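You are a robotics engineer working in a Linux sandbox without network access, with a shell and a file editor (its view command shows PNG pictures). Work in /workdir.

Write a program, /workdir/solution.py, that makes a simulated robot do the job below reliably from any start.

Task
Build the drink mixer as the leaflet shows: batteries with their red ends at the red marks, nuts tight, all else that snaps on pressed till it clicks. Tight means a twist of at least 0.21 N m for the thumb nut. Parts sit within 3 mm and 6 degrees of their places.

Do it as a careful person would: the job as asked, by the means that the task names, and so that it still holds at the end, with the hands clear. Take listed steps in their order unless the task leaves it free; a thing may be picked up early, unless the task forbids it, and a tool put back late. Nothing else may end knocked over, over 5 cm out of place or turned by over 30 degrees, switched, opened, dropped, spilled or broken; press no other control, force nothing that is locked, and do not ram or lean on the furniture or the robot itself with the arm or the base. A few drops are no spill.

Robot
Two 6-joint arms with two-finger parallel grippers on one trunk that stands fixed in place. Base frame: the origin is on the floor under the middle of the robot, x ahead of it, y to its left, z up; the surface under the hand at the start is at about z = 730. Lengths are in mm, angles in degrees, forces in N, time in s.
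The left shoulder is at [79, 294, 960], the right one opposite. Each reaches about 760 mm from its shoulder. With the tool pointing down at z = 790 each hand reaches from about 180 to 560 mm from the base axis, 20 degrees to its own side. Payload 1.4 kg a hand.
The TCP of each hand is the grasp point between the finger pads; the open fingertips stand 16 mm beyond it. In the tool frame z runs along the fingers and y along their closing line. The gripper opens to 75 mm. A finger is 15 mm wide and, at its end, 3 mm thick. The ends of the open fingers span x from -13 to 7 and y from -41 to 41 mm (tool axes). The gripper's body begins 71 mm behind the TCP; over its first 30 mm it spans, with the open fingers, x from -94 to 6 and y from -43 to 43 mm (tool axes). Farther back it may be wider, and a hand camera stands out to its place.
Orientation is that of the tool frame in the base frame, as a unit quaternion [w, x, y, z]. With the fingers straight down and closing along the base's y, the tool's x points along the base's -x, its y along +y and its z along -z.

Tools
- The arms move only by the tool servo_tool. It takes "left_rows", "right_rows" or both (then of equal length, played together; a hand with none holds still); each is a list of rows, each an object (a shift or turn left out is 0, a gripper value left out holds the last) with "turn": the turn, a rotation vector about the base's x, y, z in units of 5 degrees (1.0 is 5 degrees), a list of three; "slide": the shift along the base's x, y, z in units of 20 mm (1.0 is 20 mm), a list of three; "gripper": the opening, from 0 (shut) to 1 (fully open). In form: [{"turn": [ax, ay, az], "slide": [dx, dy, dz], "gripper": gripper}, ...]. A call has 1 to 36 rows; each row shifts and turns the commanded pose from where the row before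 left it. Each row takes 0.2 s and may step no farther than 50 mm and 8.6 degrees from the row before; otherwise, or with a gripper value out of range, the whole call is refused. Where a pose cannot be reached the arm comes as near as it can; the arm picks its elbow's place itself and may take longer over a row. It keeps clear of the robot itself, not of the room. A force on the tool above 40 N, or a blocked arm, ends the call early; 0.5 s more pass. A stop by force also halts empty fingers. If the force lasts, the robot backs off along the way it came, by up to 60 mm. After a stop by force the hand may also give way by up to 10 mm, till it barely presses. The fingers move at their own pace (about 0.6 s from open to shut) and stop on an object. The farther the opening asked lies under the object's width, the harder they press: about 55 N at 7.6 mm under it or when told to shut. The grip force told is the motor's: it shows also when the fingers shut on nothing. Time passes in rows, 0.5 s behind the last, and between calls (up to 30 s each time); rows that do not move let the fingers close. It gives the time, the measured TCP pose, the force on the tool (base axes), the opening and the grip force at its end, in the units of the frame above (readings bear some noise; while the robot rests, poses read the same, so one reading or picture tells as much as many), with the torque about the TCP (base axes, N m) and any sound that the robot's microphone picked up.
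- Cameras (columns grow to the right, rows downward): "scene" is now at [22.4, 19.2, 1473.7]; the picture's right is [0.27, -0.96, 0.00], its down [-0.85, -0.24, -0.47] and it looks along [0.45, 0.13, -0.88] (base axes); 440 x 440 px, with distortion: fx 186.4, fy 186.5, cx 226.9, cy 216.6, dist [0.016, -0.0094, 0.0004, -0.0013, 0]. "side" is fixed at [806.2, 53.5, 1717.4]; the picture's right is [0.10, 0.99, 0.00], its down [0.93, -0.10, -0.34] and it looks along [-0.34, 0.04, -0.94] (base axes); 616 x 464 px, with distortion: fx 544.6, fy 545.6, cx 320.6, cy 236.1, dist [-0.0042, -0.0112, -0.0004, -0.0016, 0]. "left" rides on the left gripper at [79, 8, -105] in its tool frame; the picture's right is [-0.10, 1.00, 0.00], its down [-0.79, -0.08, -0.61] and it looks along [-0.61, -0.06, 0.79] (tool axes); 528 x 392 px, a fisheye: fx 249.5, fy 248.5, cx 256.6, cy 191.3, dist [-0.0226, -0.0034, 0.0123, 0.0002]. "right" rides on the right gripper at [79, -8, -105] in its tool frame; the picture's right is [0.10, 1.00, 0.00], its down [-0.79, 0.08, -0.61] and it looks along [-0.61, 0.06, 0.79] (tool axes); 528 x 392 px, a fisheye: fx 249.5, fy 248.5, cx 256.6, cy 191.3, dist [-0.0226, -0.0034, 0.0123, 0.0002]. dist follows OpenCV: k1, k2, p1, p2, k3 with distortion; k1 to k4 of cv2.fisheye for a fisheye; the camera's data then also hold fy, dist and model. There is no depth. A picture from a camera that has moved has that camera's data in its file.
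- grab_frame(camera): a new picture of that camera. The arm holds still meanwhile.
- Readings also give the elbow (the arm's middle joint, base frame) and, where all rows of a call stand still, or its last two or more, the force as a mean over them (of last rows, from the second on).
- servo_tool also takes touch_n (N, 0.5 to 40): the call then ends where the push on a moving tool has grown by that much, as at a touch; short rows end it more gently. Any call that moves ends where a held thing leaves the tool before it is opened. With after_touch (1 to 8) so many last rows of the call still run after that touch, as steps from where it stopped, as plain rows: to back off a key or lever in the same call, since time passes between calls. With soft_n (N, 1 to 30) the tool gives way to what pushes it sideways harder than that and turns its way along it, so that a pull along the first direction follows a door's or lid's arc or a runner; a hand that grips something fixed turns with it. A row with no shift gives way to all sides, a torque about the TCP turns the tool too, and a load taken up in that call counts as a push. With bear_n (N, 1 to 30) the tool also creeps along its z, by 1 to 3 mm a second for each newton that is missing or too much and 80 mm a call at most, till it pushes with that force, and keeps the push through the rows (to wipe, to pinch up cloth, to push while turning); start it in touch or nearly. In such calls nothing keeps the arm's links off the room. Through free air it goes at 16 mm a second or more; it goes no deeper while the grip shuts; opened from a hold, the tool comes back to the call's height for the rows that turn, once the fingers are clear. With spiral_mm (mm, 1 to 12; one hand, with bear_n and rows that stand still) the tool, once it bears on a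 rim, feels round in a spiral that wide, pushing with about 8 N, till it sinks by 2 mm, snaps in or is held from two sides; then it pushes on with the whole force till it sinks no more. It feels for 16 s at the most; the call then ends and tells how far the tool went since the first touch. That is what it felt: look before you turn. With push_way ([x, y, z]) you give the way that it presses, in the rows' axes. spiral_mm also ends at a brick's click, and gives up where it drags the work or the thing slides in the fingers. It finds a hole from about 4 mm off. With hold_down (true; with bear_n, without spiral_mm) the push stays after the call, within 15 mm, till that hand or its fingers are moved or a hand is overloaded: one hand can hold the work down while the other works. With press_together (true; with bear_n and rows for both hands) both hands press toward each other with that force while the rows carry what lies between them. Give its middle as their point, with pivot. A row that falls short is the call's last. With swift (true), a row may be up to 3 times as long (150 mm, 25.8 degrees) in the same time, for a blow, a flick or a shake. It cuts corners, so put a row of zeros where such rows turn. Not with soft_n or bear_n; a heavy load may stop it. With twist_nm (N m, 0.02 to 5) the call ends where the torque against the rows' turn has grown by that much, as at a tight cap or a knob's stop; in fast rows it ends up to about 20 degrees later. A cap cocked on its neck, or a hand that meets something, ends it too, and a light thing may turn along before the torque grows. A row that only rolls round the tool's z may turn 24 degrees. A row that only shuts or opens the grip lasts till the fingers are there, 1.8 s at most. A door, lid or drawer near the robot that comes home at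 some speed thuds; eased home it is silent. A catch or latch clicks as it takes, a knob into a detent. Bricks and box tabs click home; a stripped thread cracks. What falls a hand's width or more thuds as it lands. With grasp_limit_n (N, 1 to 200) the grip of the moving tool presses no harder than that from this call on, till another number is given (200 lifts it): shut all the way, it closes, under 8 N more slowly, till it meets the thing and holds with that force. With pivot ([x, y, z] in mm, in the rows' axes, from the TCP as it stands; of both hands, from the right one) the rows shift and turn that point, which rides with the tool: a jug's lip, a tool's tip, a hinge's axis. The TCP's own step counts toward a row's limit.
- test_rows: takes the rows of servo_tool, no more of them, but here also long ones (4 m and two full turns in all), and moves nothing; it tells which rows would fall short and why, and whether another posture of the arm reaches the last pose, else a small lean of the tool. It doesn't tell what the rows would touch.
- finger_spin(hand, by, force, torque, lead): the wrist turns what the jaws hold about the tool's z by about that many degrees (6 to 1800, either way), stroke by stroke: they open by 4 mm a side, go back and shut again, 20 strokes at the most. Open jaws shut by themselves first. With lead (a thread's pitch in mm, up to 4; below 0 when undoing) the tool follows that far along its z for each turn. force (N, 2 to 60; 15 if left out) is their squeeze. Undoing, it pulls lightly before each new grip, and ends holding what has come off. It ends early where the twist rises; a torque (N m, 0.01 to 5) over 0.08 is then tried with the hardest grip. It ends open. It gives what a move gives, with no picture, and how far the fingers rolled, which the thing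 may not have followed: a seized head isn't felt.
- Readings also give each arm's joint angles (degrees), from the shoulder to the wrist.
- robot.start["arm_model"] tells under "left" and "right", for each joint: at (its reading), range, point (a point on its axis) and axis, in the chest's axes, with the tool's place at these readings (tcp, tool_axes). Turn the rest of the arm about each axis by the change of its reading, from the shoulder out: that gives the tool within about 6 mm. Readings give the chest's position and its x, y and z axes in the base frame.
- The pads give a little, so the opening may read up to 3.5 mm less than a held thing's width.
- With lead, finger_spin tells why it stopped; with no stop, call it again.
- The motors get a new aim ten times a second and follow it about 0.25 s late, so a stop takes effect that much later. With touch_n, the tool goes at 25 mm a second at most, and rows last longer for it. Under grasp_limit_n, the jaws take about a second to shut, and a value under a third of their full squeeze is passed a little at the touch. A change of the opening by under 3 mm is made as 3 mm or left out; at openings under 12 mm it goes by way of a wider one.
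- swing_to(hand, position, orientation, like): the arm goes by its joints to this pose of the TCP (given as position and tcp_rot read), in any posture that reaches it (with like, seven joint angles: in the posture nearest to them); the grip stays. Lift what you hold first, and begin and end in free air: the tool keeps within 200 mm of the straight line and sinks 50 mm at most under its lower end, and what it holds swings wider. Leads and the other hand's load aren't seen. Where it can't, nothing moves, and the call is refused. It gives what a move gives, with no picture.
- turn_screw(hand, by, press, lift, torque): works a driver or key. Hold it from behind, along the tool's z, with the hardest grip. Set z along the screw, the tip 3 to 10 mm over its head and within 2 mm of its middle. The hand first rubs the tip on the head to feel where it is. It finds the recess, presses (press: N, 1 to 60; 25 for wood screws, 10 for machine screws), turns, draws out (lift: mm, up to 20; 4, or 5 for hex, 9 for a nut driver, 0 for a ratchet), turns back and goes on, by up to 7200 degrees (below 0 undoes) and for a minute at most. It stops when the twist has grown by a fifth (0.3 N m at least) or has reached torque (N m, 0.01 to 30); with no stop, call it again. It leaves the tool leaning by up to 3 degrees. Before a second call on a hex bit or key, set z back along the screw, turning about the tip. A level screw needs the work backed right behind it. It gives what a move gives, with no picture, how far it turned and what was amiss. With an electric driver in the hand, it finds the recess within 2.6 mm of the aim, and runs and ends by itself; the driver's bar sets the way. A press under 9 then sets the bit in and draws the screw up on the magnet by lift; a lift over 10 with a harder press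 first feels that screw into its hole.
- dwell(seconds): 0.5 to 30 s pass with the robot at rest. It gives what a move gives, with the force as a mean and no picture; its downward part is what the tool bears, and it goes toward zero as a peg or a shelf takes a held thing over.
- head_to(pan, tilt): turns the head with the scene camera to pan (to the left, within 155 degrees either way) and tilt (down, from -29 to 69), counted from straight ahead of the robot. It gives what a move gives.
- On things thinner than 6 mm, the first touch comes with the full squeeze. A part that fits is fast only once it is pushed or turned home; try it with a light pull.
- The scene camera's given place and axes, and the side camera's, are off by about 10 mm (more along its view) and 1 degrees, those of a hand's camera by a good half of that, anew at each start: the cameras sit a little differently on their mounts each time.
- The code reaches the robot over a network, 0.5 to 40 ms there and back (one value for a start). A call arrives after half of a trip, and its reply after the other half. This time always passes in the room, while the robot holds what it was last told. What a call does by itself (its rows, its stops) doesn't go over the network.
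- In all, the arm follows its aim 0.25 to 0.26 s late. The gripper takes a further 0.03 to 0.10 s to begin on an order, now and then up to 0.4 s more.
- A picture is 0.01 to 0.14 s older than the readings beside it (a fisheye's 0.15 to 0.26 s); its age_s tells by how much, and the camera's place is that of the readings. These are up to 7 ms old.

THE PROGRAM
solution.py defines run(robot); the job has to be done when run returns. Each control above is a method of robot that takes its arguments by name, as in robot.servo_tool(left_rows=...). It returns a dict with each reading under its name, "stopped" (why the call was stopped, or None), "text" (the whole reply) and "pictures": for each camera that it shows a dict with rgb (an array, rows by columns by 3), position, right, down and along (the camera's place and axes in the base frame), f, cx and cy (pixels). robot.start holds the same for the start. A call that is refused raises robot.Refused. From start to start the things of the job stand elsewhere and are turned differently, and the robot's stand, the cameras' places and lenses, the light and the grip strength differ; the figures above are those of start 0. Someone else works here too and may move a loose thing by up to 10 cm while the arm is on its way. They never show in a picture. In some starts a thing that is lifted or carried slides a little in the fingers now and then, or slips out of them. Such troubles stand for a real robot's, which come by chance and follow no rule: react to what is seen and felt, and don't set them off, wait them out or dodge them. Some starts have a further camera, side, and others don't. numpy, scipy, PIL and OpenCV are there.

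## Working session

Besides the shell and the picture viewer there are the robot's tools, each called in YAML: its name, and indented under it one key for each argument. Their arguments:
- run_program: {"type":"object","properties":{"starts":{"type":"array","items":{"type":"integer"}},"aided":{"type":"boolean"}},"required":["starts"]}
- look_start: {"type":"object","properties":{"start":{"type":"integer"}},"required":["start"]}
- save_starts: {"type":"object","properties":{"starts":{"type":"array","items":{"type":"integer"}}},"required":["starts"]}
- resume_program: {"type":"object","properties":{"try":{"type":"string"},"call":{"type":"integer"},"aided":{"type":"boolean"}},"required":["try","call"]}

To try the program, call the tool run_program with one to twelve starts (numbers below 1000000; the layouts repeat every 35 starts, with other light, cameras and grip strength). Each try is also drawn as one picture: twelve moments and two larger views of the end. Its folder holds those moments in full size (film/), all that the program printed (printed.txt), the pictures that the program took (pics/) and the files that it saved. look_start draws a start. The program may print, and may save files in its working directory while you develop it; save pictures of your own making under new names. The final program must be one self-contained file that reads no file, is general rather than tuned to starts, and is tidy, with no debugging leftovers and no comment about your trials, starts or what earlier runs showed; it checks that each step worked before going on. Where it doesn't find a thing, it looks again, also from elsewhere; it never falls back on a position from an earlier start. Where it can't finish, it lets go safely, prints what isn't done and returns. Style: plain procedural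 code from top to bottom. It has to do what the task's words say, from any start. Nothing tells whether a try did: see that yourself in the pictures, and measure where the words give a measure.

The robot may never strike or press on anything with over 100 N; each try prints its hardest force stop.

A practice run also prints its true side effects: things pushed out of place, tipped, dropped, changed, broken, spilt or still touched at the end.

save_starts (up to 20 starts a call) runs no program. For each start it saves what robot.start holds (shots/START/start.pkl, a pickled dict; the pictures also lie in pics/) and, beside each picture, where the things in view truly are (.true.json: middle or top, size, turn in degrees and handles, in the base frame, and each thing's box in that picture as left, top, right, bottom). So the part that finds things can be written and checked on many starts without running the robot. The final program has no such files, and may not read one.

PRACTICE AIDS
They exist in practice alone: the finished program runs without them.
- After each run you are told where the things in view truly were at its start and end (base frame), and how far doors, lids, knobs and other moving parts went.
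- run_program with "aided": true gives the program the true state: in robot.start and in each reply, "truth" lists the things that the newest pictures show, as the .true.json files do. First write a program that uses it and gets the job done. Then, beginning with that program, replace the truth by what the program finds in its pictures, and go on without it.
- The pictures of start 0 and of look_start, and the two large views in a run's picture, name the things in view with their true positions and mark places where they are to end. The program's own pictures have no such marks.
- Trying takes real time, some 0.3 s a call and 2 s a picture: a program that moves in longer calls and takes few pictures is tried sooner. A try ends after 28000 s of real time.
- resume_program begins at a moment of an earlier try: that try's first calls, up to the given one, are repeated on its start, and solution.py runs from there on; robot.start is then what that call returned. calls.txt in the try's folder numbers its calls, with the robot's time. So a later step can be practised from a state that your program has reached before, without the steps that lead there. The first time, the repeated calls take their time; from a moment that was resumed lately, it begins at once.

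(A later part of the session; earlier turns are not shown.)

```bash
cd /workdir; cat src/30_calibrate.py src/40_fit.py
```

```text
# ---------------------------------------------------------------- calibration
# The readings are some degrees off. Each arm's errors are 24 numbers: where its foot stands, its
# joints' offsets, their give under the arm's weight, and how the camera sits on the gripper.

ERROR_SPREAD = np.array([4, 4, 4, 1, 1, 1] + [2] * 6 + [.03, .01, .03, .1, .3, .001] + [6, 6, 6, 2, 2, 2])
USUAL_GIVE = np.array([-0.1, 0.04, 0.03, 0.5, 1.2, 0])
JITTER = np.array([.4, .4, .4, .06, .06, .06])
LINK_MASS = np.array([1.5, 1.0, 0.45, 0.4, 0.7])


def joint_errors(hand, q, errors, play):
    tool, places, axes = forward(hand, q)
    centres = np.array([places[1:3].mean(0), places[2:4].mean(0), places[3], places[4], apply(tool, [-40, 0, -90])])
    arms = centres - places[:, None]
    borne = np.arange(1, 6) >= np.arange(6)[:, None]
    torques = ((axes[:, None, 1] * arms[..., 0] - axes[:, None, 0] * arms[..., 1]) * LINK_MASS * borne).sum(1) * 0.00981
    torques[0] = play
    return errors[6:12] + (USUAL_GIVE + errors[12:18]) * torques


def foot_pose(hand, errors):
    foot = pose([60, 300 * SIDE[hand], 960])
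    return foot @ step_pose(errors[:6]) @ inv(foot)


def true_flange(hand, read, errors, play):
    """Where the gripper truly is when the readings give this pose."""
    q = inverse(hand, read)
    return foot_pose(hand, errors) @ forward(hand, q + joint_errors(hand, q, errors, play))[0] @ step_pose(errors[18:])


def read_flange(hand, true, errors, play):
    """The reading at which the gripper truly has this pose."""
    q = inverse(hand, inv(foot_pose(hand, errors)) @ true @ inv(step_pose(errors[18:])))
    first = q - joint_errors(hand, q, errors, play)
    return forward(hand, q - joint_errors(hand, first, errors, play))[0]


def matched_rays(views):
    """Pairs of pictures and the rays, in each camera's axes, to the features that both show."""
    sift = cv2.SIFT_create(1000, contrastThreshold=0.015, enable_precise_upscale=True)
    found = []
    for view in views:
        grey = cv2.cvtColor(view["rgb"], cv2.COLOR_RGB2GRAY)
        spots, marks = sift.detectAndCompute(grey, cv2.erode(view["clear"].astype(np.uint8), np.ones((9, 9))))
        found.append((lens_rays(view, [spot.pt for spot in spots]), np.sqrt(marks / marks.sum(1, keepdims=True))))
    pairs = []
    for i, (rays_i, marks_i) in enumerate(found):
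        for j, (rays_j, marks_j) in enumerate(found[:i]):
            unlike = 1 - marks_i @ marks_j.T
            best, back = unlike.argmin(1), unlike.argmin(0)
            rows = np.arange(len(best))
            least = unlike[rows, best]
            unlike[rows, best] = 1
            keep = rows[(back[best] == rows) & (least < 0.5 * unlike.min(1)) & (least < 0.08)]
            pairs += [np.r_[i, j, rays_i[k], rays_j[best[k]]] for k in keep]
    return np.array(pairs)


def fit_arms(views, pairs, unknowns, scales, anchors=None):
    """Fits both arms' errors, and a small jitter for each picture, so that matched rays meet."""
    count = len(views)
    i, j = pairs[:, :2].astype(int).T
    spread = np.r_[ERROR_SPREAD, ERROR_SPREAD, np.tile(JITTER, count)]
    columns = np.c_[6 * i[:, None] + np.arange(6), 6 * j[:, None] + np.arange(6)]
    for scale in scales:
        chain = np.c_[np.zeros((6 * count, 48)), np.eye(6 * count)]
        for n, view in enumerate(views):
            first = 0 if view["hand"] == "left" else 24
            errors, jitter = unknowns[first:first + 24], unknowns[48 + 6 * n:54 + 6 * n]
            T = true_flange(view["hand"], view["read"], errors, view["play"]) @ view["mount"]
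            view["T"] = pose(T[:3, 3] + jitter[:3], rot(jitter[3:]) @ T[:3, :3])
            for k in range(24):
                nudged = true_flange(view["hand"], view["read"], errors + 0.01 * (np.arange(24) == k), view["play"]) @ view["mount"]
                chain[6 * n:6 * n + 6, first + k] = np.concatenate(gap(T, nudged)) / 0.01
        poses = np.array([view["T"] for view in views])
        a = np.einsum("nij,nj->ni", poses[i, :3, :3], pairs[:, 2:5])
        b = np.einsum("nij,nj->ni", poses[j, :3, :3], pairs[:, 5:8])
        line, across = poses[j, :3, 3] - poses[i, :3, 3], np.cross(a, b)
        size = np.hypot(norm(np.cross(line, a)), norm(np.cross(line, b))) / 250
        miss = (line * across).sum(1) / size
        weight = 1 / (1 + (miss / scale) ** 2) / (3 * scale) ** 2
        pull = (miss / size)[:, None] / 250 ** 2
        shift = across - pull * (np.cross(a, np.cross(line, a)) + np.cross(b, np.cross(line, b)))
        turn_a = np.cross(a, np.cross(b, line)) + pull * (a * line).sum(1)[:, None] * np.cross(a, line)
        turn_b = np.cross(b, np.cross(line, a)) + pull * (b * line).sum(1)[:, None] * np.cross(b, line)
        slopes = np.c_[-shift, np.radians(turn_a), shift, np.radians(turn_b)]
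        J = sparse.csr_matrix(((slopes / size[:, None]).ravel(), (np.repeat(np.arange(len(a)), 12), columns.ravel())),
                              (len(a), 6 * count))
        H, g = (J.T @ sparse.diags(weight) @ J).toarray(), J.T @ (weight * miss)
        if anchors is not None:
            mean = np.tile(np.diag([0, 0, 10, 100, 100, 0]), count) / count
            H += mean.T @ mean
            g += mean.T @ mean @ np.ravel([gap(A, T) for A, T in zip(anchors, poses)])
        unknowns = unknowns - np.linalg.solve(chain.T @ H @ chain + np.diag(spread ** -2.0), chain.T @ g + unknowns / spread ** 2)
    return unknowns, np.mean(np.abs(miss) < 0.5)


def plane_pixels(view, x, y, z):
    """Where a picture shows each point of a level grid, worked out on a grid four times coarser."""
    xs, ys = x.reshape(-1, 4).mean(1), y.reshape(-1, 4).mean(1)
    points = np.stack(np.broadcast_arrays(xs[:, None], ys, z), -1)
    return cv2.resize(project(view, points).astype(np.float32), (len(y), len(x)))


def levelling(views, span):
    """The motion that lays the table top, found by its grain, level at its height."""
    x, y, heights = 150 + 1.5 * np.arange(384), -480 + 1.5 * np.arange(640), np.linspace(-span, span, 13)
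    grains = []
    for view in views:
        wood = cv2.erode((view["clear"] & is_wood(view["colour"])).astype(np.uint8), np.ones((9, 9))).astype(np.float32)
        grey = np.log(view["rgb"].mean(2, dtype=np.float32) + 5)
        grain = cv2.GaussianBlur(grey, (0, 0), 0.8) - cv2.GaussianBlur(grey, (0, 0), 2.5)
        grains.append(np.clip(grain, -0.015, 0.015) * wood)
    agreement = []
    for height in heights:
        laid = np.array([cv2.remap(grain, plane_pixels(view, x, y, TABLE + height), None, cv2.INTER_LINEAR)
                         for view, grain in zip(views, grains)])
        agreement.append((laid.sum(0) ** 2 - (laid ** 2).sum(0)).reshape(6, 64, 10, 64).sum((1, 3)))
    agreement = np.array(agreement).reshape(len(heights), -1)
    tiles = np.arange(agreement.shape[1])
    peak = agreement.argmax(0).clip(1, len(heights) - 2)
    below, at, above = (agreement[peak + k, tiles] for k in (-1, 0, 1))
    sharp = np.maximum(2 * at - below - above, 1e-6) * (agreement.argmax(0) == peak)
    seen = heights[peak] + (heights[1] - heights[0]) * (above - below) / (2 * sharp + 1e-6) * (sharp > 0)
    xs, ys = np.meshgrid(x.reshape(6, -1).mean(1), y.reshape(10, -1).mean(1), indexing="ij")
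    A = np.c_[np.ones(xs.size), xs.ravel() - 400, ys.ravel()]
    plane = np.zeros(3)
    for scale in (10, 5, 2, 1, 0.7, 0.7):
        weight = np.sqrt(sharp / (1 + ((A @ plane - seen) / scale) ** 2))
        plane = np.linalg.lstsq(A * weight[:, None], seen * weight, rcond=None)[0]
    return pose([400, 0, TABLE], rot(np.degrees([-plane[2], plane[1], 0]))) @ pose([-400, 0, -TABLE - plane[0]])


def calibrate(views):
    """Sets each picture's true pose. Gives the arms' errors and the share of matches that fit."""
    pairs = matched_rays(views)
    unknowns, share = fit_arms(views, pairs, np.zeros(48 + 6 * len(views)), (20, 10, 5, 2, 1, 0.5, 0.4, 0.4))
    for span in (15, 6):
        level = levelling(views, span)
        unknowns, share = fit_arms(views, pairs, unknowns, (0.4, 0.4, 0.4), [level @ view["T"] for view in views])
    return {"left": unknowns[:24], "right": unknowns[24:48]}, share


# ---------------------------------------------------------------- fitting shapes to pictures

def shown_edges(shape, T, view, others):
    """The shape's edge points, with their directions, that lie open to this picture."""
    eye = view["T"][:3, 3]
    own_eye = apply(inv(T), eye)
    found = edges(shape, own_eye)
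    found = found[~hides(shape, found[:, :3], own_eye, -0.25)]
    points, ways = apply(T, found[:, :3]), found[:, 3:] @ T[:3, :3].T
    keep = sample(view["field"], project(view, points)) > 0.99
    for other, place in others:
        if keep.any():
            keep[keep] = ~hides(other, apply(inv(place), points[keep]), apply(inv(place), eye), 1.0)
    return points[keep], ways[keep]


def edge_pixels(view, points, ways):
    """Each edge point's pixel, the edge's direction and normal there, and the pixel's move per mm along each axis."""
    at = project(view, points)
    slopes = (project(view, points[:, None] + 0.1 * np.eye(3)) - at[:, None]) / 0.1
    along = unit(np.einsum("nk,nkj->nj", ways, slopes))
    return at, along, along[:, ::-1] * [1, -1], slopes


def contrast(change):
    """How strong a change of colour is; a mere change of brightness, as at a shadow, counts less."""
    return norm(change - 0.4 * change.mean(-1, keepdims=True))


def slide_onto(shape, T, views, radius, others=()):
    """The level shift, within the radius, at which the shape's edges meet the most contrast."""
    steps = np.arange(-radius, radius + 0.1, 1.0)
    shifts = np.stack(np.meshgrid(steps, steps, [0], indexing="ij"), -1).reshape(-1, 3)
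    merit = np.zeros(len(shifts))
    for view in views:
        points, ways = shown_edges(shape, T, view, [*others, *view["hands"]])
        if len(points):
            every = len(points) // 80 + 1
            at, _, across, slopes = edge_pixels(view, points[::every], ways[::every])
            pixels, across = at[:, None] + shifts @ slopes, across[:, None] * 0.8
            strength = contrast(sample(view["colour"], pixels + across) - sample(view["colour"], pixels - across))
            merit += (strength / (strength + 0.12)).sum(0)
    return shifted(T, shifts[merit.argmax()])


def seek_edges(view, points, ways, span):
    """How many pixels off each edge point the picture has its edge, how clear that is, and the pixels per mm of shift."""
    at, along, across, slopes = edge_pixels(view, points, ways)
    steps = np.arange(-span - 1, span + 1.1, 0.5)
    pixels = at[:, None] + steps[:, None] * across[:, None]
    profile = sum(sample(view["colour"], pixels + aside * along[:, None]) for aside in (-1, 0, 1)) / 3
    change = contrast(profile[:, 2:] - profile[:, :-2])
    before, middle, after = change[:, :-2], change[:, 1:-1], change[:, 2:]
    merit = ((middle >= before) & (middle > after)) * np.minimum(middle, 0.1 + 0.3 * middle) * np.exp(-(steps[2:-2] / span) ** 2)
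    best = np.arange(len(at)), merit.argmax(1)
    offset = steps[2:-2][best[1]] + 0.25 * (after - before)[best] / np.maximum((2 * middle - before - after)[best], 1e-6)
    strength = np.maximum(middle[best] * (merit[best] > 0) - 0.015, 0)
    return offset.clip(-span, span), strength / (strength + 0.04), np.einsum("nj,nkj->nk", across, slopes)


def fit(shape, T, views, spread, others=(), frame=None, spans=(4, 3, 2, 1.5, 1.5)):
    """Moves a shape, within a spread given in the frame's axes, onto the pictures' edges.
    Gives its pose and how well its edges are borne out, from 0 to 1."""
    frame = T if frame is None else frame
    moved, placed, match = np.zeros(6), T, 0.0
    for span in spans:
        rows = []
        for view in views:
            points, ways = shown_edges(shape, placed, view, [*others, *view["hands"]])
            if len(points):
                offset, clarity, slopes = seek_edges(view, points, ways, span)
                slopes = slopes @ frame[:3, :3]
                rows.append(np.c_[slopes, np.radians(np.cross(apply(inv(frame), points), slopes)), offset, clarity])
        if sum(map(len, rows)) < 8:
            return T, 0.0
        rows = np.vstack(rows)
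        J, offset, clarity, step = rows[:, :6], rows[:, 6], rows[:, 7], np.zeros(6)
        for scale in (span, span / 2, span / 3, span / 4):
            weight = clarity / (1 + ((offset - J @ step) / scale) ** 2)
            step = np.linalg.solve((J.T * weight) @ J + np.diag(np.power(spread, -2.0)), J.T @ (weight * offset) - moved / np.square(spread))
        moved = moved + step
        placed = frame @ step_pose(moved) @ inv(frame) @ T
        match = np.mean(clarity * np.exp(-((offset - J @ step) / 0.8) ** 2))
    return placed, match
```

```bash
cd /workdir; cat src/45_robot.py src/50_survey.py src/60_paths.py src/65_holds.py
```

```text
# ---------------------------------------------------------------- the robot

state = SimpleNamespace(robot=None, reply=None, read={}, aim={}, width={}, play={"left": 0.0, "right": 0.0},
                        errors={"left": np.zeros(24), "right": np.zeros(24)}, mount={}, given_mount={}, wood={},
                        foot={}, offsets={}, things=[], clutter=None)


def note(reply):
    for hand in SIDE:
        w, x, y, z = reply[hand + "_tcp_rot"]
        T = pose(reply[hand + "_position"], Rotation.from_quat([x, y, z, w]).as_matrix())
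        swing = inverse(hand, T)[0] - inverse(hand, state.read.get(hand, T))[0]
        state.play[hand] = np.clip(state.play[hand] + swing / 0.15, -1, 1)
        state.read[hand], state.width[hand] = T, reply[hand + "_gripper_width"]
    state.reply = reply
    return reply


def tool(hand):
    """Where the hand's TCP truly is."""
    return true_flange(hand, state.read[hand], state.errors[hand], state.play[hand])


def as_read(hand, T):
    return read_flange(hand, T, state.errors[hand], state.play[hand])


def force(hand):
    return np.array(state.reply[hand + "_wrist_force"])


def row(shift=(0, 0, 0), turn=(0, 0, 0)):
    return {"slide": [float(v) / 20 for v in shift], "turn": [float(v) / 5 for v in turn]}


def rows_along(start, path, pace):
    """Rows that lead through these poses, at most pace mm each."""
    rows = []
    for goal in path:
        shift, turn = gap(start, goal)
        count = math.ceil(max(norm(shift) / pace, norm(turn) / 8, 1e-6))
        rows += [row(shift / count, turn / count)] * count
        start = goal
    return rows


def servo(hand, rows, **options):
    """Plays rows and keeps track of the commanded pose."""
    for first in range(0, len(rows), 36):
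        reply = note(state.robot.servo_tool(**{hand + "_rows": rows[first:first + 36]}, **options))
        if reply["stopped"] or "out of reach" in reply["text"]:
            state.aim[hand] = state.read[hand]
            break
        for step in rows[first:first + 36]:
            aim = state.aim.get(hand, state.read[hand])
            state.aim[hand] = pose(aim[:3, 3] + 20 * np.array(step.get("slide", 0)), rot(5 * np.array(step.get("turn", [0, 0, 0]))) @ aim[:3, :3])
    return reply


def steer(hand, path, pace=5, **options):
    """Commands the hand along these poses, whatever holds it back."""
    return servo(hand, rows_along(state.aim[hand], [as_read(hand, T) for T in path], pace) + [{}], **options)


def follow(hand, path, pace=35, **options):
    """Moves a free hand from where it is along these poses."""
    state.aim[hand] = state.read[hand]
    return steer(hand, path, pace, **options)


def settle(hand, T, within=0.8, tries=6):
    """Nudges the hand, which trails its command, until it stands at this pose."""
    for _ in range(tries):
        shift, turn = gap(tool(hand), T)
        if norm(shift) < within and norm(turn) < within:
            break
        share = 1 if norm(shift) > 3 else 0.75
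        servo(hand, rows_along(pose(), [pose(shift * share, rot(turn * share))], 10) + [{}])
    state.aim[hand] = state.read[hand]


def jaws(hand, width, **options):
    return servo(hand, [{"gripper": float(np.clip(width / 75, 0, 1))}, {}], **options)


def raw_picture(hand):
    shot = state.robot.grab_frame(camera=hand)["pictures"][hand]
    axes = Rotation.from_matrix(np.array([shot["right"], shot["down"], shot["along"]]).T).as_matrix()
    return {"hand": hand, "rgb": shot["rgb"], "focal": np.array([shot["f"], shot["fy"]]), "centre": np.array([shot["cx"], shot["cy"]]),
            "dist": shot["dist"], "T": pose(shot["position"], axes), "read": state.read[hand], "play": state.play[hand]}


def develop(view, hands):
    """Adds the colours, as shares of the table's, and what hides the view."""
    height, width = view["rgb"].shape[:2]
    view["colour"] = view["rgb"].astype(np.float32) / state.wood[view["hand"]]
    view["field"] = np.zeros((height, width), np.float32)
    view["field"][3:-3, 3:-3] = np.hypot(*np.ogrid[3 - height // 2:height // 2 - 3, 3 - width // 2:width // 2 - 3]) < 250
    view["hands"] = hands
    return view


def picture(hand):
    view = raw_picture(hand)
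    view["tool"] = true_flange(hand, view["T"] @ inv(state.given_mount[hand]), state.errors[hand], view["play"])
    view["T"] = view["tool"] @ state.mount[hand]
    return develop(view, [(gripper(state.width[hand]), view["tool"]), (gripper(state.width[OTHER[hand]]), tool(OTHER[hand]))])


def press(hand, newtons, at):
    """Bears straight down through this point: each soft joint is asked for the torque that takes."""
    q = inverse(hand, state.read[hand])
    T, places, axes = forward(hand, q)
    torques = np.cross(axes, T[:3, 3] + at - tool(hand)[:3, 3] - places)[:, 2] * newtons / 1000
    return servo(hand, rows_along(state.aim[hand], [forward(hand, q - np.degrees(torques / STIFFNESS))[0]], 10) + [{}] * 2)


def relax(hand):
    """Takes the command back to where the hand stands."""
    for _ in range(4):
        if norm(gap(state.aim[hand], state.read[hand])[0]) > 1.5:
            servo(hand, rows_along(state.aim[hand], [state.read[hand]], 15) + [{}])


def lower(hand, T, most=9.0, step=2.0):
    """Lets the hand straight down to this pose, steering it on the way, till it is there or bears on something.
    Gives how far above the pose it stays."""
    for _ in range(60):
        shift, turn = gap(tool(hand), T)
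        lead, twist = gap(state.read[hand], state.aim[hand])
        if shift[2] > -0.7 or lead[2] < -most:
            break
        aside = 0.7 * shift[:2] - 0.5 * lead[:2] * (norm(lead[:2]) > 6)
        down = max(step, -shift[2] / 2 - 4) if lead[2] > -6 else step
        servo(hand, rows_along(pose(), [pose([*aside, -min(down, 25)], rot(0.5 * turn * (norm(twist) < 4)))], 6) + [{}])
    return -gap(tool(hand), T)[0][2]
# ---------------------------------------------------------------- the survey

# The left hand's poses, high over the table, as x, y, z, heading, tilt and roll; the right hand mirrors them.
SURVEY = [(250, 330, 950, 5, -8, 0), (330, 470, 960, 15, 12, -25), (450, 420, 965, 15, 22, 35), (470, 270, 960, 0, 28, -5),
          (400, 230, 940, -10, 0, -60), (300, 200, 940, -15, -5, 60), (480, 130, 965, -20, 26, 30), (440, 10, 960, -35, 20, -35),
          (330, 0, 945, -45, 8, 20), (240, 90, 945, -40, -12, -30), (330, 150, 990, -20, 15, 5), (400, 330, 935, 5, 5, 75)]
PARK = (230, 430, 980, 30, 0, 0)


def mirrored(hand, x, y, z, heading, tilt, roll):
    s = SIDE[hand]
    return pose([x, y * s, z], pointing(heading * s, tilt, roll * s))


def is_wood(colour):
    red, green, blue = np.moveaxis(np.log(colour + 0.02), -1, 0)
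    return (np.abs(red - green) < 0.12) & (np.abs(blue - green) < 0.2) & (green > -1.1)


def survey_pictures(hand):
    views = []
    for place in SURVEY:
        follow(hand, [mirrored(hand, *place)] * 2)
        views.append(raw_picture(hand))
    follow(hand, [mirrored(hand, *PARK)])
    mounts = np.array([inv(view["read"]) @ view["T"] for view in views])
    state.given_mount[hand] = pose(mounts[:, :3, 3].mean(0), Rotation.from_matrix(mounts[:, :3, :3]).mean().as_matrix())
    table = np.stack(np.meshgrid(np.arange(200, 560, 10.0), np.arange(-350, 350, 10.0), [TABLE]), -1).reshape(-1, 3)
    backdrop = np.percentile([view["rgb"] for view in views], 75, axis=0).astype(np.float32)
    clear = backdrop.mean(2) > 0.6 * np.median(backdrop[:140, 150:380])
    seen = [sample(view["rgb"], pixels)[sample(clear.astype(np.float32), pixels) > 0.99] for view in views for pixels in [project(view, table)]]
    state.wood[hand] = np.median(np.vstack(seen), 0).astype(np.float32)
    for view in views:
        view.update(mount=state.given_mount[hand], read=view["T"] @ inv(state.given_mount[hand]), clear=clear)
        develop(view, [])
    return views, develop(dict(views[0], rgb=backdrop), [])


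def survey():
    """Pictures of the whole table, from which the arms' errors and the fingers' places are worked out."""
    for hand in SIDE:
        jaws(hand, 75)
        follow(hand, [mirrored(hand, *PARK)])
    taken = {hand: survey_pictures(hand) for hand in SIDE}
    views = taken["left"][0] + taken["right"][0]
    errors, share = calibrate(views)
    for hand, (own, backdrop) in taken.items():
        backdrop["T"] = step_pose(errors[hand][18:]) @ state.given_mount[hand]
        fingers, _ = fit(finger_tips(hand, 75), pose(), [backdrop], [3, 3, 3, 0.5, 0.5, 1.5], spans=(8, 6, 4, 3, 2, 1.5, 1.5))
        state.errors[hand] = np.r_[errors[hand][:18], fingers[:3, 3], rotvec(fingers)]
        state.mount[hand] = inv(fingers) @ backdrop["T"]
        state.foot[hand] = foot_pose(hand, errors[hand])
        state.offsets[hand] = joint_errors(hand, np.array([0, 60, 70, 30, 90, 0]), errors[hand], 0)
        for view in own:
            view["hands"] = [(gripper(75), view["T"] @ inv(state.mount[hand]))]
    return views, share
# ---------------------------------------------------------------- keeping clear
# The room is a map of heights. Each margin has its own copy, widened and raised by that much.

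CELL, MAP_CORNER, MAP_SIZE = 2.0, np.array([-40.0, -800.0]), (520, 800)
MARGINS = (0, 2, 4, 7, 10, 15, 22)
TIP = surface(finger(1, 0)[:1], 4)
FINGER = surface(finger(1, 0)[1:], 9)
FINGER = FINGER[FINGER[:, 2] < -6]
HAND_BODY = surface(PALM + CAMERA, 14)
BALL = surface([drum(-20, 20, 36)], 22)
SKINS = {kind: surface(shape, 1.5) for kind, shape in SOLIDS.items()}
LOADS = {kind: surface(shape, 7) for kind, shape in SHAPES.items() if kind != "base"}


def cells(points):
    index = ((points[..., :2] - MAP_CORNER) / CELL).astype(int)
    return index[..., 0].clip(0, MAP_SIZE[0] - 1), index[..., 1].clip(0, MAP_SIZE[1] - 1)


def disc(radius):
    steps = np.arange(-int(radius), int(radius) + 1)
    return (np.hypot(steps[:, None], steps) <= radius + 0.01).astype(np.uint8)


def robot_heights():
    x, y = MAP_CORNER[:, None, None] + CELL * np.indices(MAP_SIZE)
    return np.maximum(860 * ((x < 162) & (np.abs(y) < 420)), 1030 * (np.hypot(x - 60, np.abs(y) - 300) < 55)).astype(np.float32)


def all_but(*without):
    return [thing for thing in state.things if not any(thing is other for other in without)]


def room(*without):
    """The height maps of all that stands about, save these things."""
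    heights = state.clutter.copy()
    for thing in all_but(*without):
        points = apply(thing["T"], SKINS[thing["kind"]])
        np.maximum.at(heights, cells(points), points[:, 2].astype(np.float32))
    return np.array([cv2.dilate(heights, disc(margin / CELL)) + 0.7 * margin for margin in MARGINS])


def joints(hand, T):
    """The true joint angles for a true pose."""
    return inverse(hand, inv(state.foot[hand]) @ T)


def joint_slack(hand, q):
    """How many degrees the joints have left; the elbow is kept from going straight."""
    return min(joint_room(q - state.offsets[hand]), q[2] - state.offsets[hand][2] - 27)


def arm(hand, q):
    """The tool's pose and points along the middle of the arm, from the elbow to the fingers."""
    T, places, _ = forward(hand, q)
    hand_points = apply(T, [(-44, 0, -120), (-60, 0, -75), (-10, 30, -75), (-10, -30, -75), (-10, 0, -20), (80, 0, -105)])
    spine = np.vstack([np.linspace(places[2], places[3], 6), places[4], apply(T, [-44, 0, -205]), hand_points])
    return state.foot[hand] @ T, apply(state.foot[hand], spine)


def margin_of(maps, points):
    i, j = cells(points)
    passed = (points[:, 2] > maps[:, i, j]).all(1)
    return MARGINS[passed.sum() - 1] if passed[0] else -1


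def clearances(hand, q, width, maps):
    """How far the fingertips, and how far the rest of the arm, keep from the room."""
    T, spine = arm(hand, q)
    tips, fingers = (apply(T, np.vstack([half + [0, width / 2, 0], half * [1, -1, 1] - [0, width / 2, 0]])) for half in (TIP, FINGER))
    rest = np.vstack([fingers, apply(T, HAND_BODY), (spine[3:8, None] + BALL).reshape(-1, 3)])
    return margin_of(maps, tips) if tips[:, 2].min() > TABLE else -1, min(margin_of(maps, rest), 2 * (rest[:, 2].min() - TABLE))


def clearance(hand, q, width, maps, load, other):
    """How far the arm, and the points of its load, keep from the room and from the other arm's spine."""
    T, spine = arm(hand, q)
    ends = apply(T, np.vstack([[0, 0, 16]] + ([] if load is None else [load])))
    return min(*clearances(hand, q, width, maps), margin_of(maps, ends), ends[:, 2].min() - TABLE, norm(spine[:, None] - other).min() - 95)


def spine_of(hand):
    return arm(hand, joints(hand, tool(hand)))[1]


def swing(hand, first, last):
    """Joint angles on the straight way between two postures, about 15 mm of the hand's travel apart."""
    return np.linspace(first, last, math.ceil(norm((last - first) * [9, 8, 7, 4, 3, 2]) / 15) + 2)


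def route(hand, goal, maps, width, load):
    """Postures that lead to the goal well clear of everything, or None."""
    start, other = tool(hand), spine_of(OTHER[hand])
    ends = [joints(hand, start), joints(hand, goal)]
    limits = JOINT_LOW + state.offsets[hand] + [3, 3, 10, 3, 3, 3], JOINT_HIGH + state.offsets[hand] - 3
    tight = [(T[:3, 3], clearance(hand, q, width, maps, load, other)) for T, q in zip((start, goal), ends)]
    homes = [pose([x, y * SIDE[hand], z], pointing(0, tilt)) for x, y, z, tilt in
             ((300, 300, 1010, 0), (380, 150, 1050, 25), (420, 300, 1080, 35), (380, 450, 1040, 20))]
    for T in (start, goal):
        back = -rot([0, 0, bearing(hand, T[:3, 3])])[:, 0]
        steps = [UP * up + back * inward for up, inward in ((50, 0), (110, 0), (110, 70), (190, 30), (190, 130), (20, 90), (280, 110))]
        homes += [shifted(T, step) for step in steps + [-70 * T[:3, 2]]]
    stops = ends + [joints(hand, T).clip(*limits) for T in homes]
    lengths = np.array([[len(swing(hand, a, b)) + 3.0 for b in stops] for a in stops])
    for margin in (22, 15, 10, 4):
        costs, checked = lengths.copy(), set()
        while True:
            total, before = sparse.csgraph.dijkstra(costs, indices=1, return_predecessors=True)
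            if total[0] > 1e5:
                break
            chain = [0]
            while chain[-1] != 1:
                chain.append(before[chain[-1]])
            for a, b in zip(chain, chain[1:]):
                if (a, b) not in checked and not all(
                        clearance(hand, q, width, maps, load, other) >=
                        min([margin] + [max(0, norm(arm(hand, q)[0][:3, 3] - at) - 25) / 4 + least - 3 for at, least in tight])
                        for q in swing(hand, stops[a], stops[b])):
                    costs[a, b] = costs[b, a] = 1e6
                    break
                checked.add((a, b))
            else:
                return [stops[k] for k in chain]
    return None


class Trouble(Exception):
    """A step did not go as it should."""


def travel(hand, goal, load=None, maps=None):
    """Takes the hand through free air to the goal."""
    for _ in range(3):
        stops = route(hand, goal, room() if maps is None else maps, state.width[hand], load)
        if stops is None:
            raise Trouble("no clear way")
        rows, last = [], state.read[hand]
        for first, then in zip(stops, stops[1:]):
            path = [as_read(hand, arm(hand, q)[0]) for q in swing(hand, first, then)[::-2][::-1]]
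            rows += rows_along(last, path, 40) + [{}]
            last = path[-1]
        reply = servo(hand, rows)
        if reply["stopped"]:
            raise Trouble("stopped on the way")
        if norm(gap(tool(hand), goal)[0]) < 15:
            return
    raise Trouble("fell short")
# ---------------------------------------------------------------- ways to hold the parts

ANY_TURN = range(0, 360, 15)
LEANS = (0, 10, -10, 20, -20, 30, -30, 40, -40)
TILTS = (0, 10, 20, 28, 35, 42, 48)


def hold(point, width, depth, tilt, heading=0, frame=np.eye(3)):
    """A way to hold a part: the tool's pose in the part's frame, with the fingers reaching so deep past the point."""
    R = pointing(0, tilt)
    outline = np.array([(6, 0, -60), (6, 0, 16), (-7, 0, 16), (-19, 0, 0), (-38, 0, -22)]) @ R.T
    level = outline[:, 2].min() + depth
    cuts = [a + (b - a) * (level - a[2]) / (b[2] - a[2]) for a, b in zip(outline, outline[1:]) if (a[2] - level) * (b[2] - level) < 0]
    pinch = (cuts[0] + cuts[-1]) / 2 @ R
    R = frame @ pointing(heading, tilt)
    return {"G": pose(point - R @ pinch, R), "pinch": pinch, "width": width, "tilt": tilt}


HOLDS = {
    "base": [hold((-86, y, 37), 56.6, 7, tilt, 90) for y in (-30, 0, 30) for tilt in TILTS],
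    "battery": [hold((0, 0, -3), 14, 4, tilt, heading, rot([0, -90, 0])) for heading in (0, 180) for tilt in (-32, -22, 0, 22, 32, 42)],
    "knob": [hold((0, 0, 8), 20.8, 5, tilt) for tilt in (-20, -10, *TILTS)],
    "cover": [hold((0, 0, 14), 11.2, 5, tilt, 90) for tilt in (-20, -10, *TILTS)],
    "dish": [hold((0, y, 9), 3, 3.5, tilt) for y in (-28.9, 28.9) for tilt in TILTS],
    "beaker": [hold((0, 0, 82), 55, 6, tilt) for tilt in (*TILTS, 55, 65, 75)],
    "sleeve": [hold((0, 0, z), 17.4, 12, tilt) for z in (75, 95) for tilt in (*TILTS, 55, 65)],
    "bridge": [hold((x, 0, 7), 43.6, 5, tilt) for x in (-30, 0, 30) for tilt in (-20, -10, *TILTS)],
    "ring": [hold((0, 0, 4.5), 21.2, 3.5, tilt) for tilt in TILTS],
    "nut": [hold((0, 0, 8), 27.2, 5, tilt) for tilt in TILTS],
    "whisk": [hold((0, 0, 106), 29.8, 4, tilt) for tilt in (*TILTS, 55, 65, 75)],
    "motor": [hold((0, 0, 28), 39.6, 8, tilt) for tilt in (*TILTS, 55)],
    "cap": [hold((0, 0, 20), 48.4, 8, tilt) for tilt in (*TILTS, 53)],
}
TURNS = {"base": (0,), "battery": LEANS, "cover": (0, 180), "bridge": (0, 180)}
PICK_LIFT = {"sleeve": 75, "motor": 35, "cap": 35}
ROOM_TO_OPEN = 14


def ease(hand, T, width, maps, lift, seat):
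    """How comfortably the hand comes straight down to this pose; below 0 if it cannot. A seat has room for the fingertips."""
    if reach(hand, T[:3, 3]) > 790:
        return -1
    postures = [joints(hand, raised(T, up)) for up in (0, lift)]
    slack = min(joint_slack(hand, q) for q in postures)
    if slack < 2:
        return -1
    postures += [joints(hand, raised(T, up)) for up in np.arange(20, lift - 10, 25)]
    tips, rest = np.min([clearances(hand, q, width, maps) for q in postures], 0)
    if (tips < 0 and not seat) or rest < 2:
        return -1
    return 10 + min(rest, 15) + 0.8 * min(tips, 7) + 0.6 * min(slack, 16) - 0.1 * tilt_of(T @ pose(R=DOWN)) - 12 * abs(T[2, 1])


def ways_to(kind, T, maps, lift, spare, among=None, seat=False):
    """For each hand and hold that can take a part at this pose: the ease, and the best turn about the part's axis."""
    ways = {}
    for hand, n in among or [(hand, n) for hand in SIDE for n in range(len(HOLDS[kind]))]:
        grip = HOLDS[kind][n]
        best = max((ease(hand, T @ yawed(turn) @ grip["G"], min(grip["width"] + spare, 75), maps, lift, seat), turn)
                   for turn in TURNS.get(kind, ANY_TURN))
        if best[0] >= 0:
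            ways[hand, n] = best
    return ways
```

```bash
cd /workdir; cat dev/exp_head.py dev/p1.py dev/e6.py dev/e7.py dev/sv.py dev/bundle.py dev/lib.py
```

```text
import pickle, os, time
LOG=[]
np.set_printoptions(precision=1,suppress=True,linewidth=200)
def save_log(): pickle.dump(LOG,open('log.pkl','wb'))
class Rec:
    def __init__(s,robot): s.r=robot; s.start=robot.start; s.Refused=robot.Refused; s.n=0; LOG.append(('start',{},robot.start))
    def __getattr__(s,n):
        def f(**k):
            r=getattr(s.r,n)(**k); s.n+=1; LOG.append((n,k,r))
            return r
        return f
def slim(v): return {k:x for k,x in v.items() if k not in('colour','field')}
def checkpoint(name,**extra):
    d={k:v for k,v in vars(state).items() if k not in('robot',)}; d['reply']=dict(d['reply'],pictures={})
    pickle.dump((d,extra),open(name+'.pkl','wb')); print('checkpoint',name,'after',state.robot.n,'calls')
def restore(robot,fn):
    d,extra=pickle.load(open(fn,'rb')); vars(state).update(d); state.robot=Rec(robot); return extra
def extra_text(r): return ' | '.join(l for l in r['text'].split('\n') if not l.startswith(('left_','right_','chest','head ','t:')) and 'joints allow' not in l)
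def thaw(views):
    for h in SIDE:
        state.foot[h]=foot_pose(h,state.errors[h]); state.offsets[h]=joint_errors(h,np.array([0,60,70,30,90,0]),state.errors[h],0)
    return [develop(v,v['hands']) for v in views]
def thing(kind,n=0): return [t for t in state.things if t['kind']==kind][n]
def say(tag,hand,ref=None):
    T=tool(hand); r=state.reply
    print(state.robot.n,tag,(T[:3,3] if ref is None else apply(inv(ref),T[:3,3])),'F',force(hand),'w',state.width[hand],'g',r[hand+'_finger_force'],extra_text(r)[:260])
VERB=0
def solids(*without):
    return [(SOLIDS[t["kind"]], t["T"]) for t in all_but(*without)]
def truth_rel(kind):
    tr=getattr(state,'truth',{})
    return tr
def refit(th, views, radius=0):
    shape, others = SHAPES[th["kind"]], solids(th)
    T = slide_onto(shape, th["T"], views, radius, others) if radius else th["T"]
    T, match = fit(shape, T, views, [3,3,1,.3,.3,4], others, pose(T[:3,3]))
    if VERB: print('  fit',th['kind'],*gap(th['T'],T),'m %.2f'%match)
    th["T"]=T; return match
def refit_base(views, *without):
    b=thing('base'); T,match=fit(SHAPES['base'],b['T'],views,[3,3,1,.5,.5,2],solids(b))
    print('  base',*gap(b['T'],T),'m %.2f'%match)
    for t in state.things:
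        if t.get('on'): t['T']=T@inv(b['T'])@t['T']
    b['T']=T; return T
def snap(hand,tag):
    flush(); v=picture(hand); SHOTS.append([tag,slim(v),None]); return v
def flush():
    if SHOTS and SHOTS[-1][2] is None: SHOTS[-1][2]=[dict(t) for t in state.things]
SHOTS=[]
def in_hand(th,view,grip):
    T=th['T']=view['tool']@inv(th['G'])
    frame=view['tool']@pose(grip['pinch'])
    T2,m=fit(SHAPES[th['kind']],T,[view],[1,.5,1,.7,2,.7],solids(th),frame)
    print('  in hand',*gap(T,T2),'m %.2f'%m)
    th['G']=inv(T2)@view['tool']; th['T']=T2
def pick(hand,th,n,turn):
    kind=th['kind']; grip=HOLDS[kind][n]; G=yawed(turn)@grip['G']; lift=PICK_LIFT.get(kind,30)
    jaws(hand,grip['width']+14)
    travel(hand,raised(th['T']@G,70)); views=[snap(hand,'above')]; refit(th,views,6)
    follow(hand,[raised(th['T']@G,22)],20); settle(hand,raised(th['T']@G,22),1.5); views.append(snap(hand,'near')); refit(th,views)
    follow(hand,[raised(th['T']@G,2)],10); settle(hand,th['T']@G); views.append(snap(hand,'at')); refit(th,views)
    before=tool(hand); print('  off',*gap(before,th['T']@G))
    jaws(hand,0); say('shut',hand)
    after=tool(hand); pass
    H=inv(after)@th['T']@yawed(turn); p=apply(H,apply(grip['G'],grip['pinch'])); H[1,3]-=p[1]; th['G']=inv(H)
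    follow(hand,[raised(after,lift+15)],15); say('lifted',hand); in_hand(th,snap(hand,'held'),grip)
def carry(hand,th,n,seat,turn,entry):
    grip=HOLDS[th['kind']][n]
    goal=lambda up: raised(thing('base')['T']@seat@yawed(turn)@th['G'],up)
    travel(hand,goal(entry+30),apply(inv(th['G']),LOADS[th['kind']]),room(th))
    v=snap(hand,'over'); th['T']=v['tool']@inv(th['G']); views=[v]; refit_base(views); in_hand(th,v,grip)
    follow(hand,[goal(entry+6)],12); settle(hand,goal(entry+4),1.2)
    v=snap(hand,'close'); th['T']=v['tool']@inv(th['G']); views.append(v); refit_base(views); in_hand(th,v,grip)
    pass
    return goal
def part_at(tag,hand,th):
    T=inv(thing('base')['T'])@tool(hand)@inv(th['G']); r=state.reply
    print(state.robot.n,tag,T[:3,3],'ax',T[:3,2]*57,'F',force(hand),'w',state.width[hand],extra_text(r)[:300])
def choose(th,seat,entry,spare):
    kind=th['kind']; maps=room(th)
    a=ways_to(kind,th['T'],maps,PICK_LIFT.get(kind,30)+15,14); b=ways_to(kind,thing('base')['T']@seat,maps,entry+15,spare,list(a),True)
    if not b: print('no way',kind,len(a)); return None
    k=max(b,key=lambda k:min(a[k][0],b[k][0])+.2*(a[k][0]+b[k][0])); print(kind,k,'tilt',HOLDS[kind][k[1]]['tilt'],np.array(a[k]),np.array(b[k])); return *k,a[k][1],b[k][1]
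def dump(): flush(); pickle.dump(SHOTS,open('shots.pkl','wb'))
LIE=rot([0,90,0])

def tell(hand,tag=''):
    r=state.robot.grab_frame(camera='side' if 'side' in state.robot.start['pictures'] else hand); tr=r.get('truth')
def rel_truth(names):
    r=state.robot.grab_frame(camera='side'); tr=r.get('truth')
    if not tr: return
    tr=tr['things'] if isinstance(tr,dict) else tr
    b=[t for t in tr if t['name']=='mixer base'][0]; B=yawed(b['yaw'],[*b['centre'][:2],730])
    print('  truth base',b['centre'],b['yaw'],[(apply(inv(B),t['centre']).round(1).tolist(),t['tilt']) for t in tr if any(n in t['name'] for n in names) and norm(np.array(t['centre'][:2])-b['centre'][:2])<135])
SEATS={'battery':([pose([-86,y,31],LIE) for y in(42,14,-14,-42)],19,3),'knob':([pose([-26,-50,24])],9,8),'cover':([pose([-86,0,38])],6,10),
 'dish':([pose([50,0,24])],4,8),'beaker':([pose([50,0,26])],11,8),'sleeve':([pose([-4,0,24]),pose([104,0,24])],146,8),'bridge':([pose([50,0,138])],32,8),
 'ring':([pose([-4,0,150]),pose([104,0,150])],20,8),'nut':([pose([-4,0,158]),pose([104,0,158])],12,8),'whisk':([pose([50,0,50])],100,8),'motor':([pose([50,0,160])],3,8),'cap':([pose([50,0,185])],15,8)}
def best_job(kind):
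    seats,entry,spare=SEATS[kind]; best=None; B=thing('base')['T']
    for th in state.things:
        if th['kind']!=kind or th.get('on'): continue
        maps=room(th); a=ways_to(kind,th['T'],maps,PICK_LIFT.get(kind,30)+15,14)
        for s in seats:
            if any(t.get('on') and t['kind']==kind and norm(t['T'][:2,3]-(B@s)[:2,3])<9 for t in state.things): continue
            b=ways_to(kind,B@s,maps,entry+15,spare,list(a),True) if a else {}
            for k in b:
                sc=min(a[k][0],b[k][0])+.2*(a[k][0]+b[k][0])
                if best is None or sc>best[0]: best=(sc,th,s,*k,a[k][1],b[k][1])
    print('JOB',kind,best and (best[2][:3,3],best[3:],'tilt',HOLDS[kind][best[4]]['tilt'],int(best[0])))
    return best[1:]
def height(hand,th,seat): return (inv(thing('base')['T'])@tool(hand)@inv(th['G']))[2,3]-seat[2,3]
def let_go(hand,th,seat,k,up=45):
    relax(hand); part_at('relaxed',hand,th)
    th['T']=tool(hand)@inv(th['G']); th['on']=True
    jaws(hand,HOLDS[th['kind']][k]['width']+SEATS[th['kind']][2])
    follow(hand,[raised(tool(hand),up)],10); refit(th,[snap(hand,'after')]); print('  sits',(inv(thing('base')['T'])@th['T'])[:3,3])
    rel_truth([{'ring':'buffer','bridge':'bridge'}.get(th['kind'],th['kind'])])


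PECKS=[(0,0),(2.5,0),(-2.5,0),(1.2,2.2),(-1.2,-2.2),(1.2,-2.2),(-1.2,2.2),(0,0),(4.5,0),(-4.5,0)]
def in_base(hand,th): return inv(thing('base')['T'])@tool(hand)@inv(th['G'])
def peck(hand,th,seat,goal,entry):
    R=rot([0,0,yaw_of(tool(hand))])
    for off in PECKS:
        P=lambda up: shifted(goal(up),R@[*off,0])
        settle(hand,P(entry+8),1.2); left=lower(hand,P(entry-5)); part_at('peck',hand,th)
        if left<1.5: return True
        relax(hand); steer(hand,[P(entry+9)],5)
    return False
def mount(kind,forces=(5,10,16,24),release=True,pecks=True):
    th,seat,hand,k,t1,t2=best_job(kind); entry=SEATS[kind][1]
    if state.last not in (None,hand): travel(state.last,mirrored(state.last,*PARK))
    state.last=hand
    pick(hand,th,k,t1); goal=carry(hand,th,k,seat,t2,entry+4)
    if pecks:
        if not peck(hand,th,seat,goal,entry): raise Trouble('peck')
        off=(tool(hand)[:3,3]-goal(0)[:3,3])*[1,1,0]
    else: off=0; lower(hand,goal(entry-2)); part_at('near',hand,th)
    lower(hand,shifted(goal(-3 if pecks else -20),off),step=2); part_at('down',hand,th)
    snap(hand,'down')
    for f in forces:
        press(hand,f,(tool(hand)@inv(th['G']))[:3,3]); part_at('press%d'%f,hand,th)
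        if 'heard' in state.reply['text'] or state.reply['stopped']: break
    if release: let_go(hand,th,seat,k,max(45,entry-80))
    return hand,th,seat,k,goal

def stroke_range(T):
    maps=room(*[t for t in state.things if t['kind']=='nut' and t.get('on')]); best=None
    for hand in SIDE:
        for n,g in enumerate(HOLDS['nut']):
            ok=[ease(hand,T@yawed(a)@g['G'],36,maps,15,True)>=0 for a in range(0,720,15)]; run=0
            for i,o in enumerate(ok):
                run=run+1 if o else 0; sc=min(run-1,12)*15-g['tilt']+(20 if hand==state.last else 0)
                if best is None or sc>best[0]: best=(sc,hand,n,i*15,(i-min(run-1,12))*15)
    return best[1:]
def run(robot):
    restore(robot,'/workdir/runs/017_start2/ring.pkl'); note(robot.start); state.last='left'
    SEATS['nut']=([pose([-4,0,158])],12,8); thing('ring',0)['T']=thing('base')['T']@pose([-4,0,150])
    try:
        hand,th,seat,k,goal=mount('nut',(),False,False); rel_truth(['nut']); checkpoint('nut_on',hand=hand,k=k)
        press(hand,5,(tool(hand)@inv(th['G']))[:3,3]); part_at('press',hand,th); rel_truth(['nut']); relax(hand); th['on']=True
        T=tool(hand)@inv(th['G']); T=pose(T[:3,3]); print(stroke_range(T))
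        C=raised(tool(hand),-6)
        for a in range(-20,-81,-20):
            steer(hand,[T@yawed(b)@inv(T)@C for b in(a+15,a+10,a+5,a)],10); part_at('turn%d'%a,hand,th); print('   tq',state.reply[hand+'_torque']); rel_truth(['nut'])
        relax(hand); jaws(hand,36); T[:3,3]=(tool(hand)@inv(th['G']))[:3,3]; th['T']=T; follow(hand,[raised(tool(hand),30)],10); snap(hand,'nut'); rel_truth(['nut']); checkpoint('nut_set')
        hand,n,hi,lo=stroke_range(T); G=HOLDS['nut'][n]['G']; print(hand,n,hi,lo)
        travel(hand,raised(T@yawed(hi)@G,25))
        for s in range(14):
            settle(hand,T@yawed(hi)@G,1.2); jaws(hand,0); th['G']=inv(T)@tool(hand); start=tool(hand); C=raised(start,-3)
            steer(hand,[T@yawed(-b)@inv(T)@C for b in range(0,hi-lo+1,7)],15)
            print(s,'turned',gap(start,tool(hand))[1],'lag',*gap(state.read[hand],state.aim[hand]),'tq',state.reply[hand+'_torque'],force(hand),extra_text(state.reply)[:80]); rel_truth(['nut'])
            relax(hand); jaws(hand,36); T[2,3]=(tool(hand)@inv(th['G']))[2,3]; print('   z',T[2,3]-730)
            follow(hand,[T@yawed(b)@G for b in range(lo,hi+1,7)],25)
        checkpoint('nut_14')
    finally: dump()
def run(robot):
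    views=thaw(restore(robot,'/workdir/runs/008_start2/survey.pkl')['views']); note(robot.start)
    state.things=pickle.load(open('/workdir/dev/things2.pkl','rb')); state.clutter=robot_heights(); D=[]
    try:
        hand='left'; b=thing('base'); n=1
        G=b['T']@HOLDS['base'][n]['G']; jaws(hand,72); travel(hand,raised(G,50)); settle(hand,raised(G,30)); follow(hand,[G],8); settle(hand,G,1.5); jaws(hand,0); say('grip',hand)
        G=tool(hand); goal=shifted(G,[-72,8,0]); steer(hand,[goal],8)
        for i in range(4):
            s,t=gap(tool(hand),goal); print(s,t,force(hand),state.reply['left_torque']); servo(hand,rows_along(pose(),[pose(s*[1,1,0],rot(t*[0,0,1]))],8)+[{}])
        relax(hand); say('relaxed',hand); jaws(hand,72); follow(hand,[raised(tool(hand),60)],10)
        v=snap(hand,'b'); b['T']=goal@inv(G)@b['T']; b['T']=slide_onto(SHAPES['base'],b['T'],[v],10); refit_base([v]); travel(hand,mirrored(hand,*PARK)); checkpoint('dragged')
        th,seat,hand,k,t1,t2=best_job('sleeve'); entry=146
        pick(hand,th,k,t1); goal=carry(hand,th,k,seat,t2,entry+2); rng=np.random.default_rng(0)
        for i in range(24):
            off=np.r_[rng.uniform(-2.5,2.5,2),0]*(i>1); B=thing('base')['T']; P=lambda up: shifted(goal(up),B[:3,:3]@off)
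            settle(hand,P(entry+3),.7); p0=(inv(B)@tool(hand)@inv(th['G']))[:3,3]-seat[:3,3]
            steer(hand,[P(entry-7)],2.5); p1=(inv(B)@tool(hand)@inv(th['G']))[:3,3]-seat[:3,3]
            print(i,p0,p1,force(hand)); steer(hand,[P(entry+6)],5)
        snap(hand,'end')
    finally: dump()
# usage: sv.py run kind first last [half] : crops of the shots around the TCP
import sys
exec(open('/workdir/dev/lib.py').read())
src=open('/workdir/dev/m1.py').read().split('\n',2)[2]; exec(src)
def sheet(run,sel=None,half=45,size=330,n=4,out='a.png',dots=True):
    S=pickle.load(open('/workdir/runs/%s/shots.pkl'%run,'rb')); ims=[]
    for i,(tag,v,things) in enumerate(S):
        if sel is not None and i not in sel: continue
        v=dict(v); state.wood={v['hand']:np.ones(3,np.float32)}; develop(v,v['hands'])
        P=v.get('aim',apply(v['tool'],[0,0,18])); im,pr=crop(v,P,half,size/2/half,.65); im=cv2.resize(im,(size,size))
        if dots:
          for t in things:
            if norm(t['T'][:3,3]-P)<260:
                pts,_=shown_edges(SHAPES[t['kind']],t['T'],v,[(SOLIDS[o['kind']],o['T']) for o in things if o is not t and norm(o['T'][:3,3]-P)<260]+v['hands'])
                if len(pts): draw(im,pr,pts)
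        cv2.putText(im,'%d %s'%(i,tag),(3,14),0,.5,(255,255,0),1); ims.append(im)
    save(out,grid(ims,n)); print(len(S),[s[0] for s in S])
if __name__=='__main__':
    a=sys.argv; sheet(a[1],eval(a[2]) if len(a)>2 else None,*map(int,a[3:]))
exec(open('/workdir/dev/sv.py').read().split("if __name__")[0]); exec(open('/workdir/dev/exp_head.py').read())
class R: start=None; Refused=None
def bundle(make,p,free,items,spread=(1.5,1.5,1.5,.3,.3,.5),spans=(3,2,2,1.5,1.5,1.5),report=True):
    """items: [view,T,others]; each view has its own pose of the shape"""
    p=dict(p); moved=[np.zeros(6) for _ in items]; n=len(free); S=np.diag(np.power(spread,-2.))
    for span in spans:
        sh=make(**p); shs=[make(**{**p,f:p[f]+1e-4}) for f in free]; data=[]
        for (v,T0,others),m in zip(items,moved):
            T=T0@step_pose(m); eye=apply(inv(T),v['T'][:3,3]); E=edges(sh,eye); P=apply(T,E[:,:3]); Wd=E[:,3:]@T[:3,:3].T
            k=~hides(sh,E[:,:3],eye,-.25)&(sample(v['field'],project(v,P))>.99)
            for o,pl in [*others,*v['hands']]:
                if k.any(): k[k]=~hides(o,apply(inv(pl),P[k]),apply(inv(pl),v['T'][:3,3]),1)
            if k.sum()<10: data.append(None); continue
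            off,cl,sl=seek_edges(v,P[k],Wd[k],span); s=sl@T[:3,:3]; cols=[]
            for f,s2 in zip(free,shs):
                E2=edges(s2,eye)
                if len(E2)!=len(E): E2=E+(E-edges(make(**{**p,f:p[f]-1e-4}),eye))
                cols.append((((E2[k,:3]-E[k,:3])/1e-4)*s).sum(1))
            data.append([np.array(cols).T.reshape(k.sum(),n),np.c_[s,np.radians(np.cross(E[k,:3],s))],off,cl,np.zeros(6),E[k]])
        st=np.zeros(n)
        for sc in (span,span/2,span/3,span/4):
            H=np.eye(n)*.5; g=np.zeros(n); keep=[]
            for d,m in zip(data,moved):
                if d is None: continue
                A,Bm,off,cl,x,_=d; w=cl/(1+((off-A@st-Bm@x)/sc)**2); C=np.linalg.inv((Bm.T*w)@Bm+S); AB=(A.T*w)@Bm; b=Bm.T@(w*off)-S@m
                H+=(A.T*w)@A-AB@C@AB.T; g+=A.T@(w*off)-AB@C@b; keep.append((d,C,AB,b))
            st=np.linalg.solve(H,g)
            for d,C,AB,b in keep: d[4]=C@(b-AB.T@st)
        for f,x in zip(free,st): p[f]+=x
        for d,m in zip(data,moved):
            if d is not None: m+=d[4]
    sd=np.sqrt(np.diag(np.linalg.inv(H))) if n else []
    ms=[np.mean(d[3]*np.exp(-((d[2]-d[0]@st-d[1]@d[4])/.8)**2)) if d is not None else 0 for d in data]
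    if report: print({f:'%.2f(%.2f)'%(p[f],s) for f,s in zip(free,sd)},'match %.3f'%np.mean(ms))
    return p,[it[1]@step_pose(m) for it,m in zip(items,moved)],ms
def load_shots(runs,tags):
    out=[]
    for run in runs:
        for tag,v,things in pickle.load(open('/workdir/runs/%s/shots.pkl'%run,'rb')):
            if tag in tags and things: out.append((run,tag,develop(dict(v),v['hands']),things))
    return out
import os; os.environ['OMP_NUM_THREADS']='1'; os.environ['OPENBLAS_NUM_THREADS']='1'
import glob, pickle, time, json, sys
for _f in sorted(glob.glob('/workdir/src/*.py')): exec(compile(open(_f).read(),_f,'exec'))
np.set_printoptions(precision=2,suppress=True,linewidth=170)
def save(fn,rgb): cv2.imwrite('/workdir/v/'+fn,np.ascontiguousarray(np.clip(rgb,0,255).astype(np.uint8)[:,:,::-1]))
def grid(ims,n):
    ims=list(ims)
    while len(ims)%n: ims.append(np.zeros_like(ims[0]))
    return np.vstack([np.hstack(ims[i:i+n]) for i in range(0,len(ims),n)])
def q2R(q): return Rotation.from_quat([q[1],q[2],q[3],q[0]]).as_matrix()
def cam_pose(c):
    U,_,V=np.linalg.svd(np.array([c['right'],c['down'],c['along']]).T); return pose(c['position'],U@V)
def raw_views(fn):
    L=pickle.load(open(fn,'rb')); out=[]; last=None
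    for n,k,r in L:
        if 'left_position' in r: last=r
        if n=='grab_frame' and k['camera'] in SIDE:
            h=k['camera']; c=r['pictures'][h]
            out.append(dict(hand=h,rgb=c['rgb'],focal=np.array([c['f'],c['fy']]),centre=np.array([c['cx'],c['cy']]),dist=c['dist'],T=cam_pose(c),tcp=pose(last[h+'_position'],q2R(last[h+'_tcp_rot'])),width=last[h+'_gripper_width'],last=last))
    for h in SIDE:
        vs=[v for v in out if v['hand']==h]
        if not vs: continue
        M=[inv(v['tcp'])@v['T'] for v in vs]; m=M[0]@step_pose(np.mean([np.r_[(inv(M[0])@x)[:3,3],rotvec(inv(M[0])@x)] for x in M],0))
        for v in vs: v['mount']=m; v['read']=v['T']@inv(m)
    return out
```

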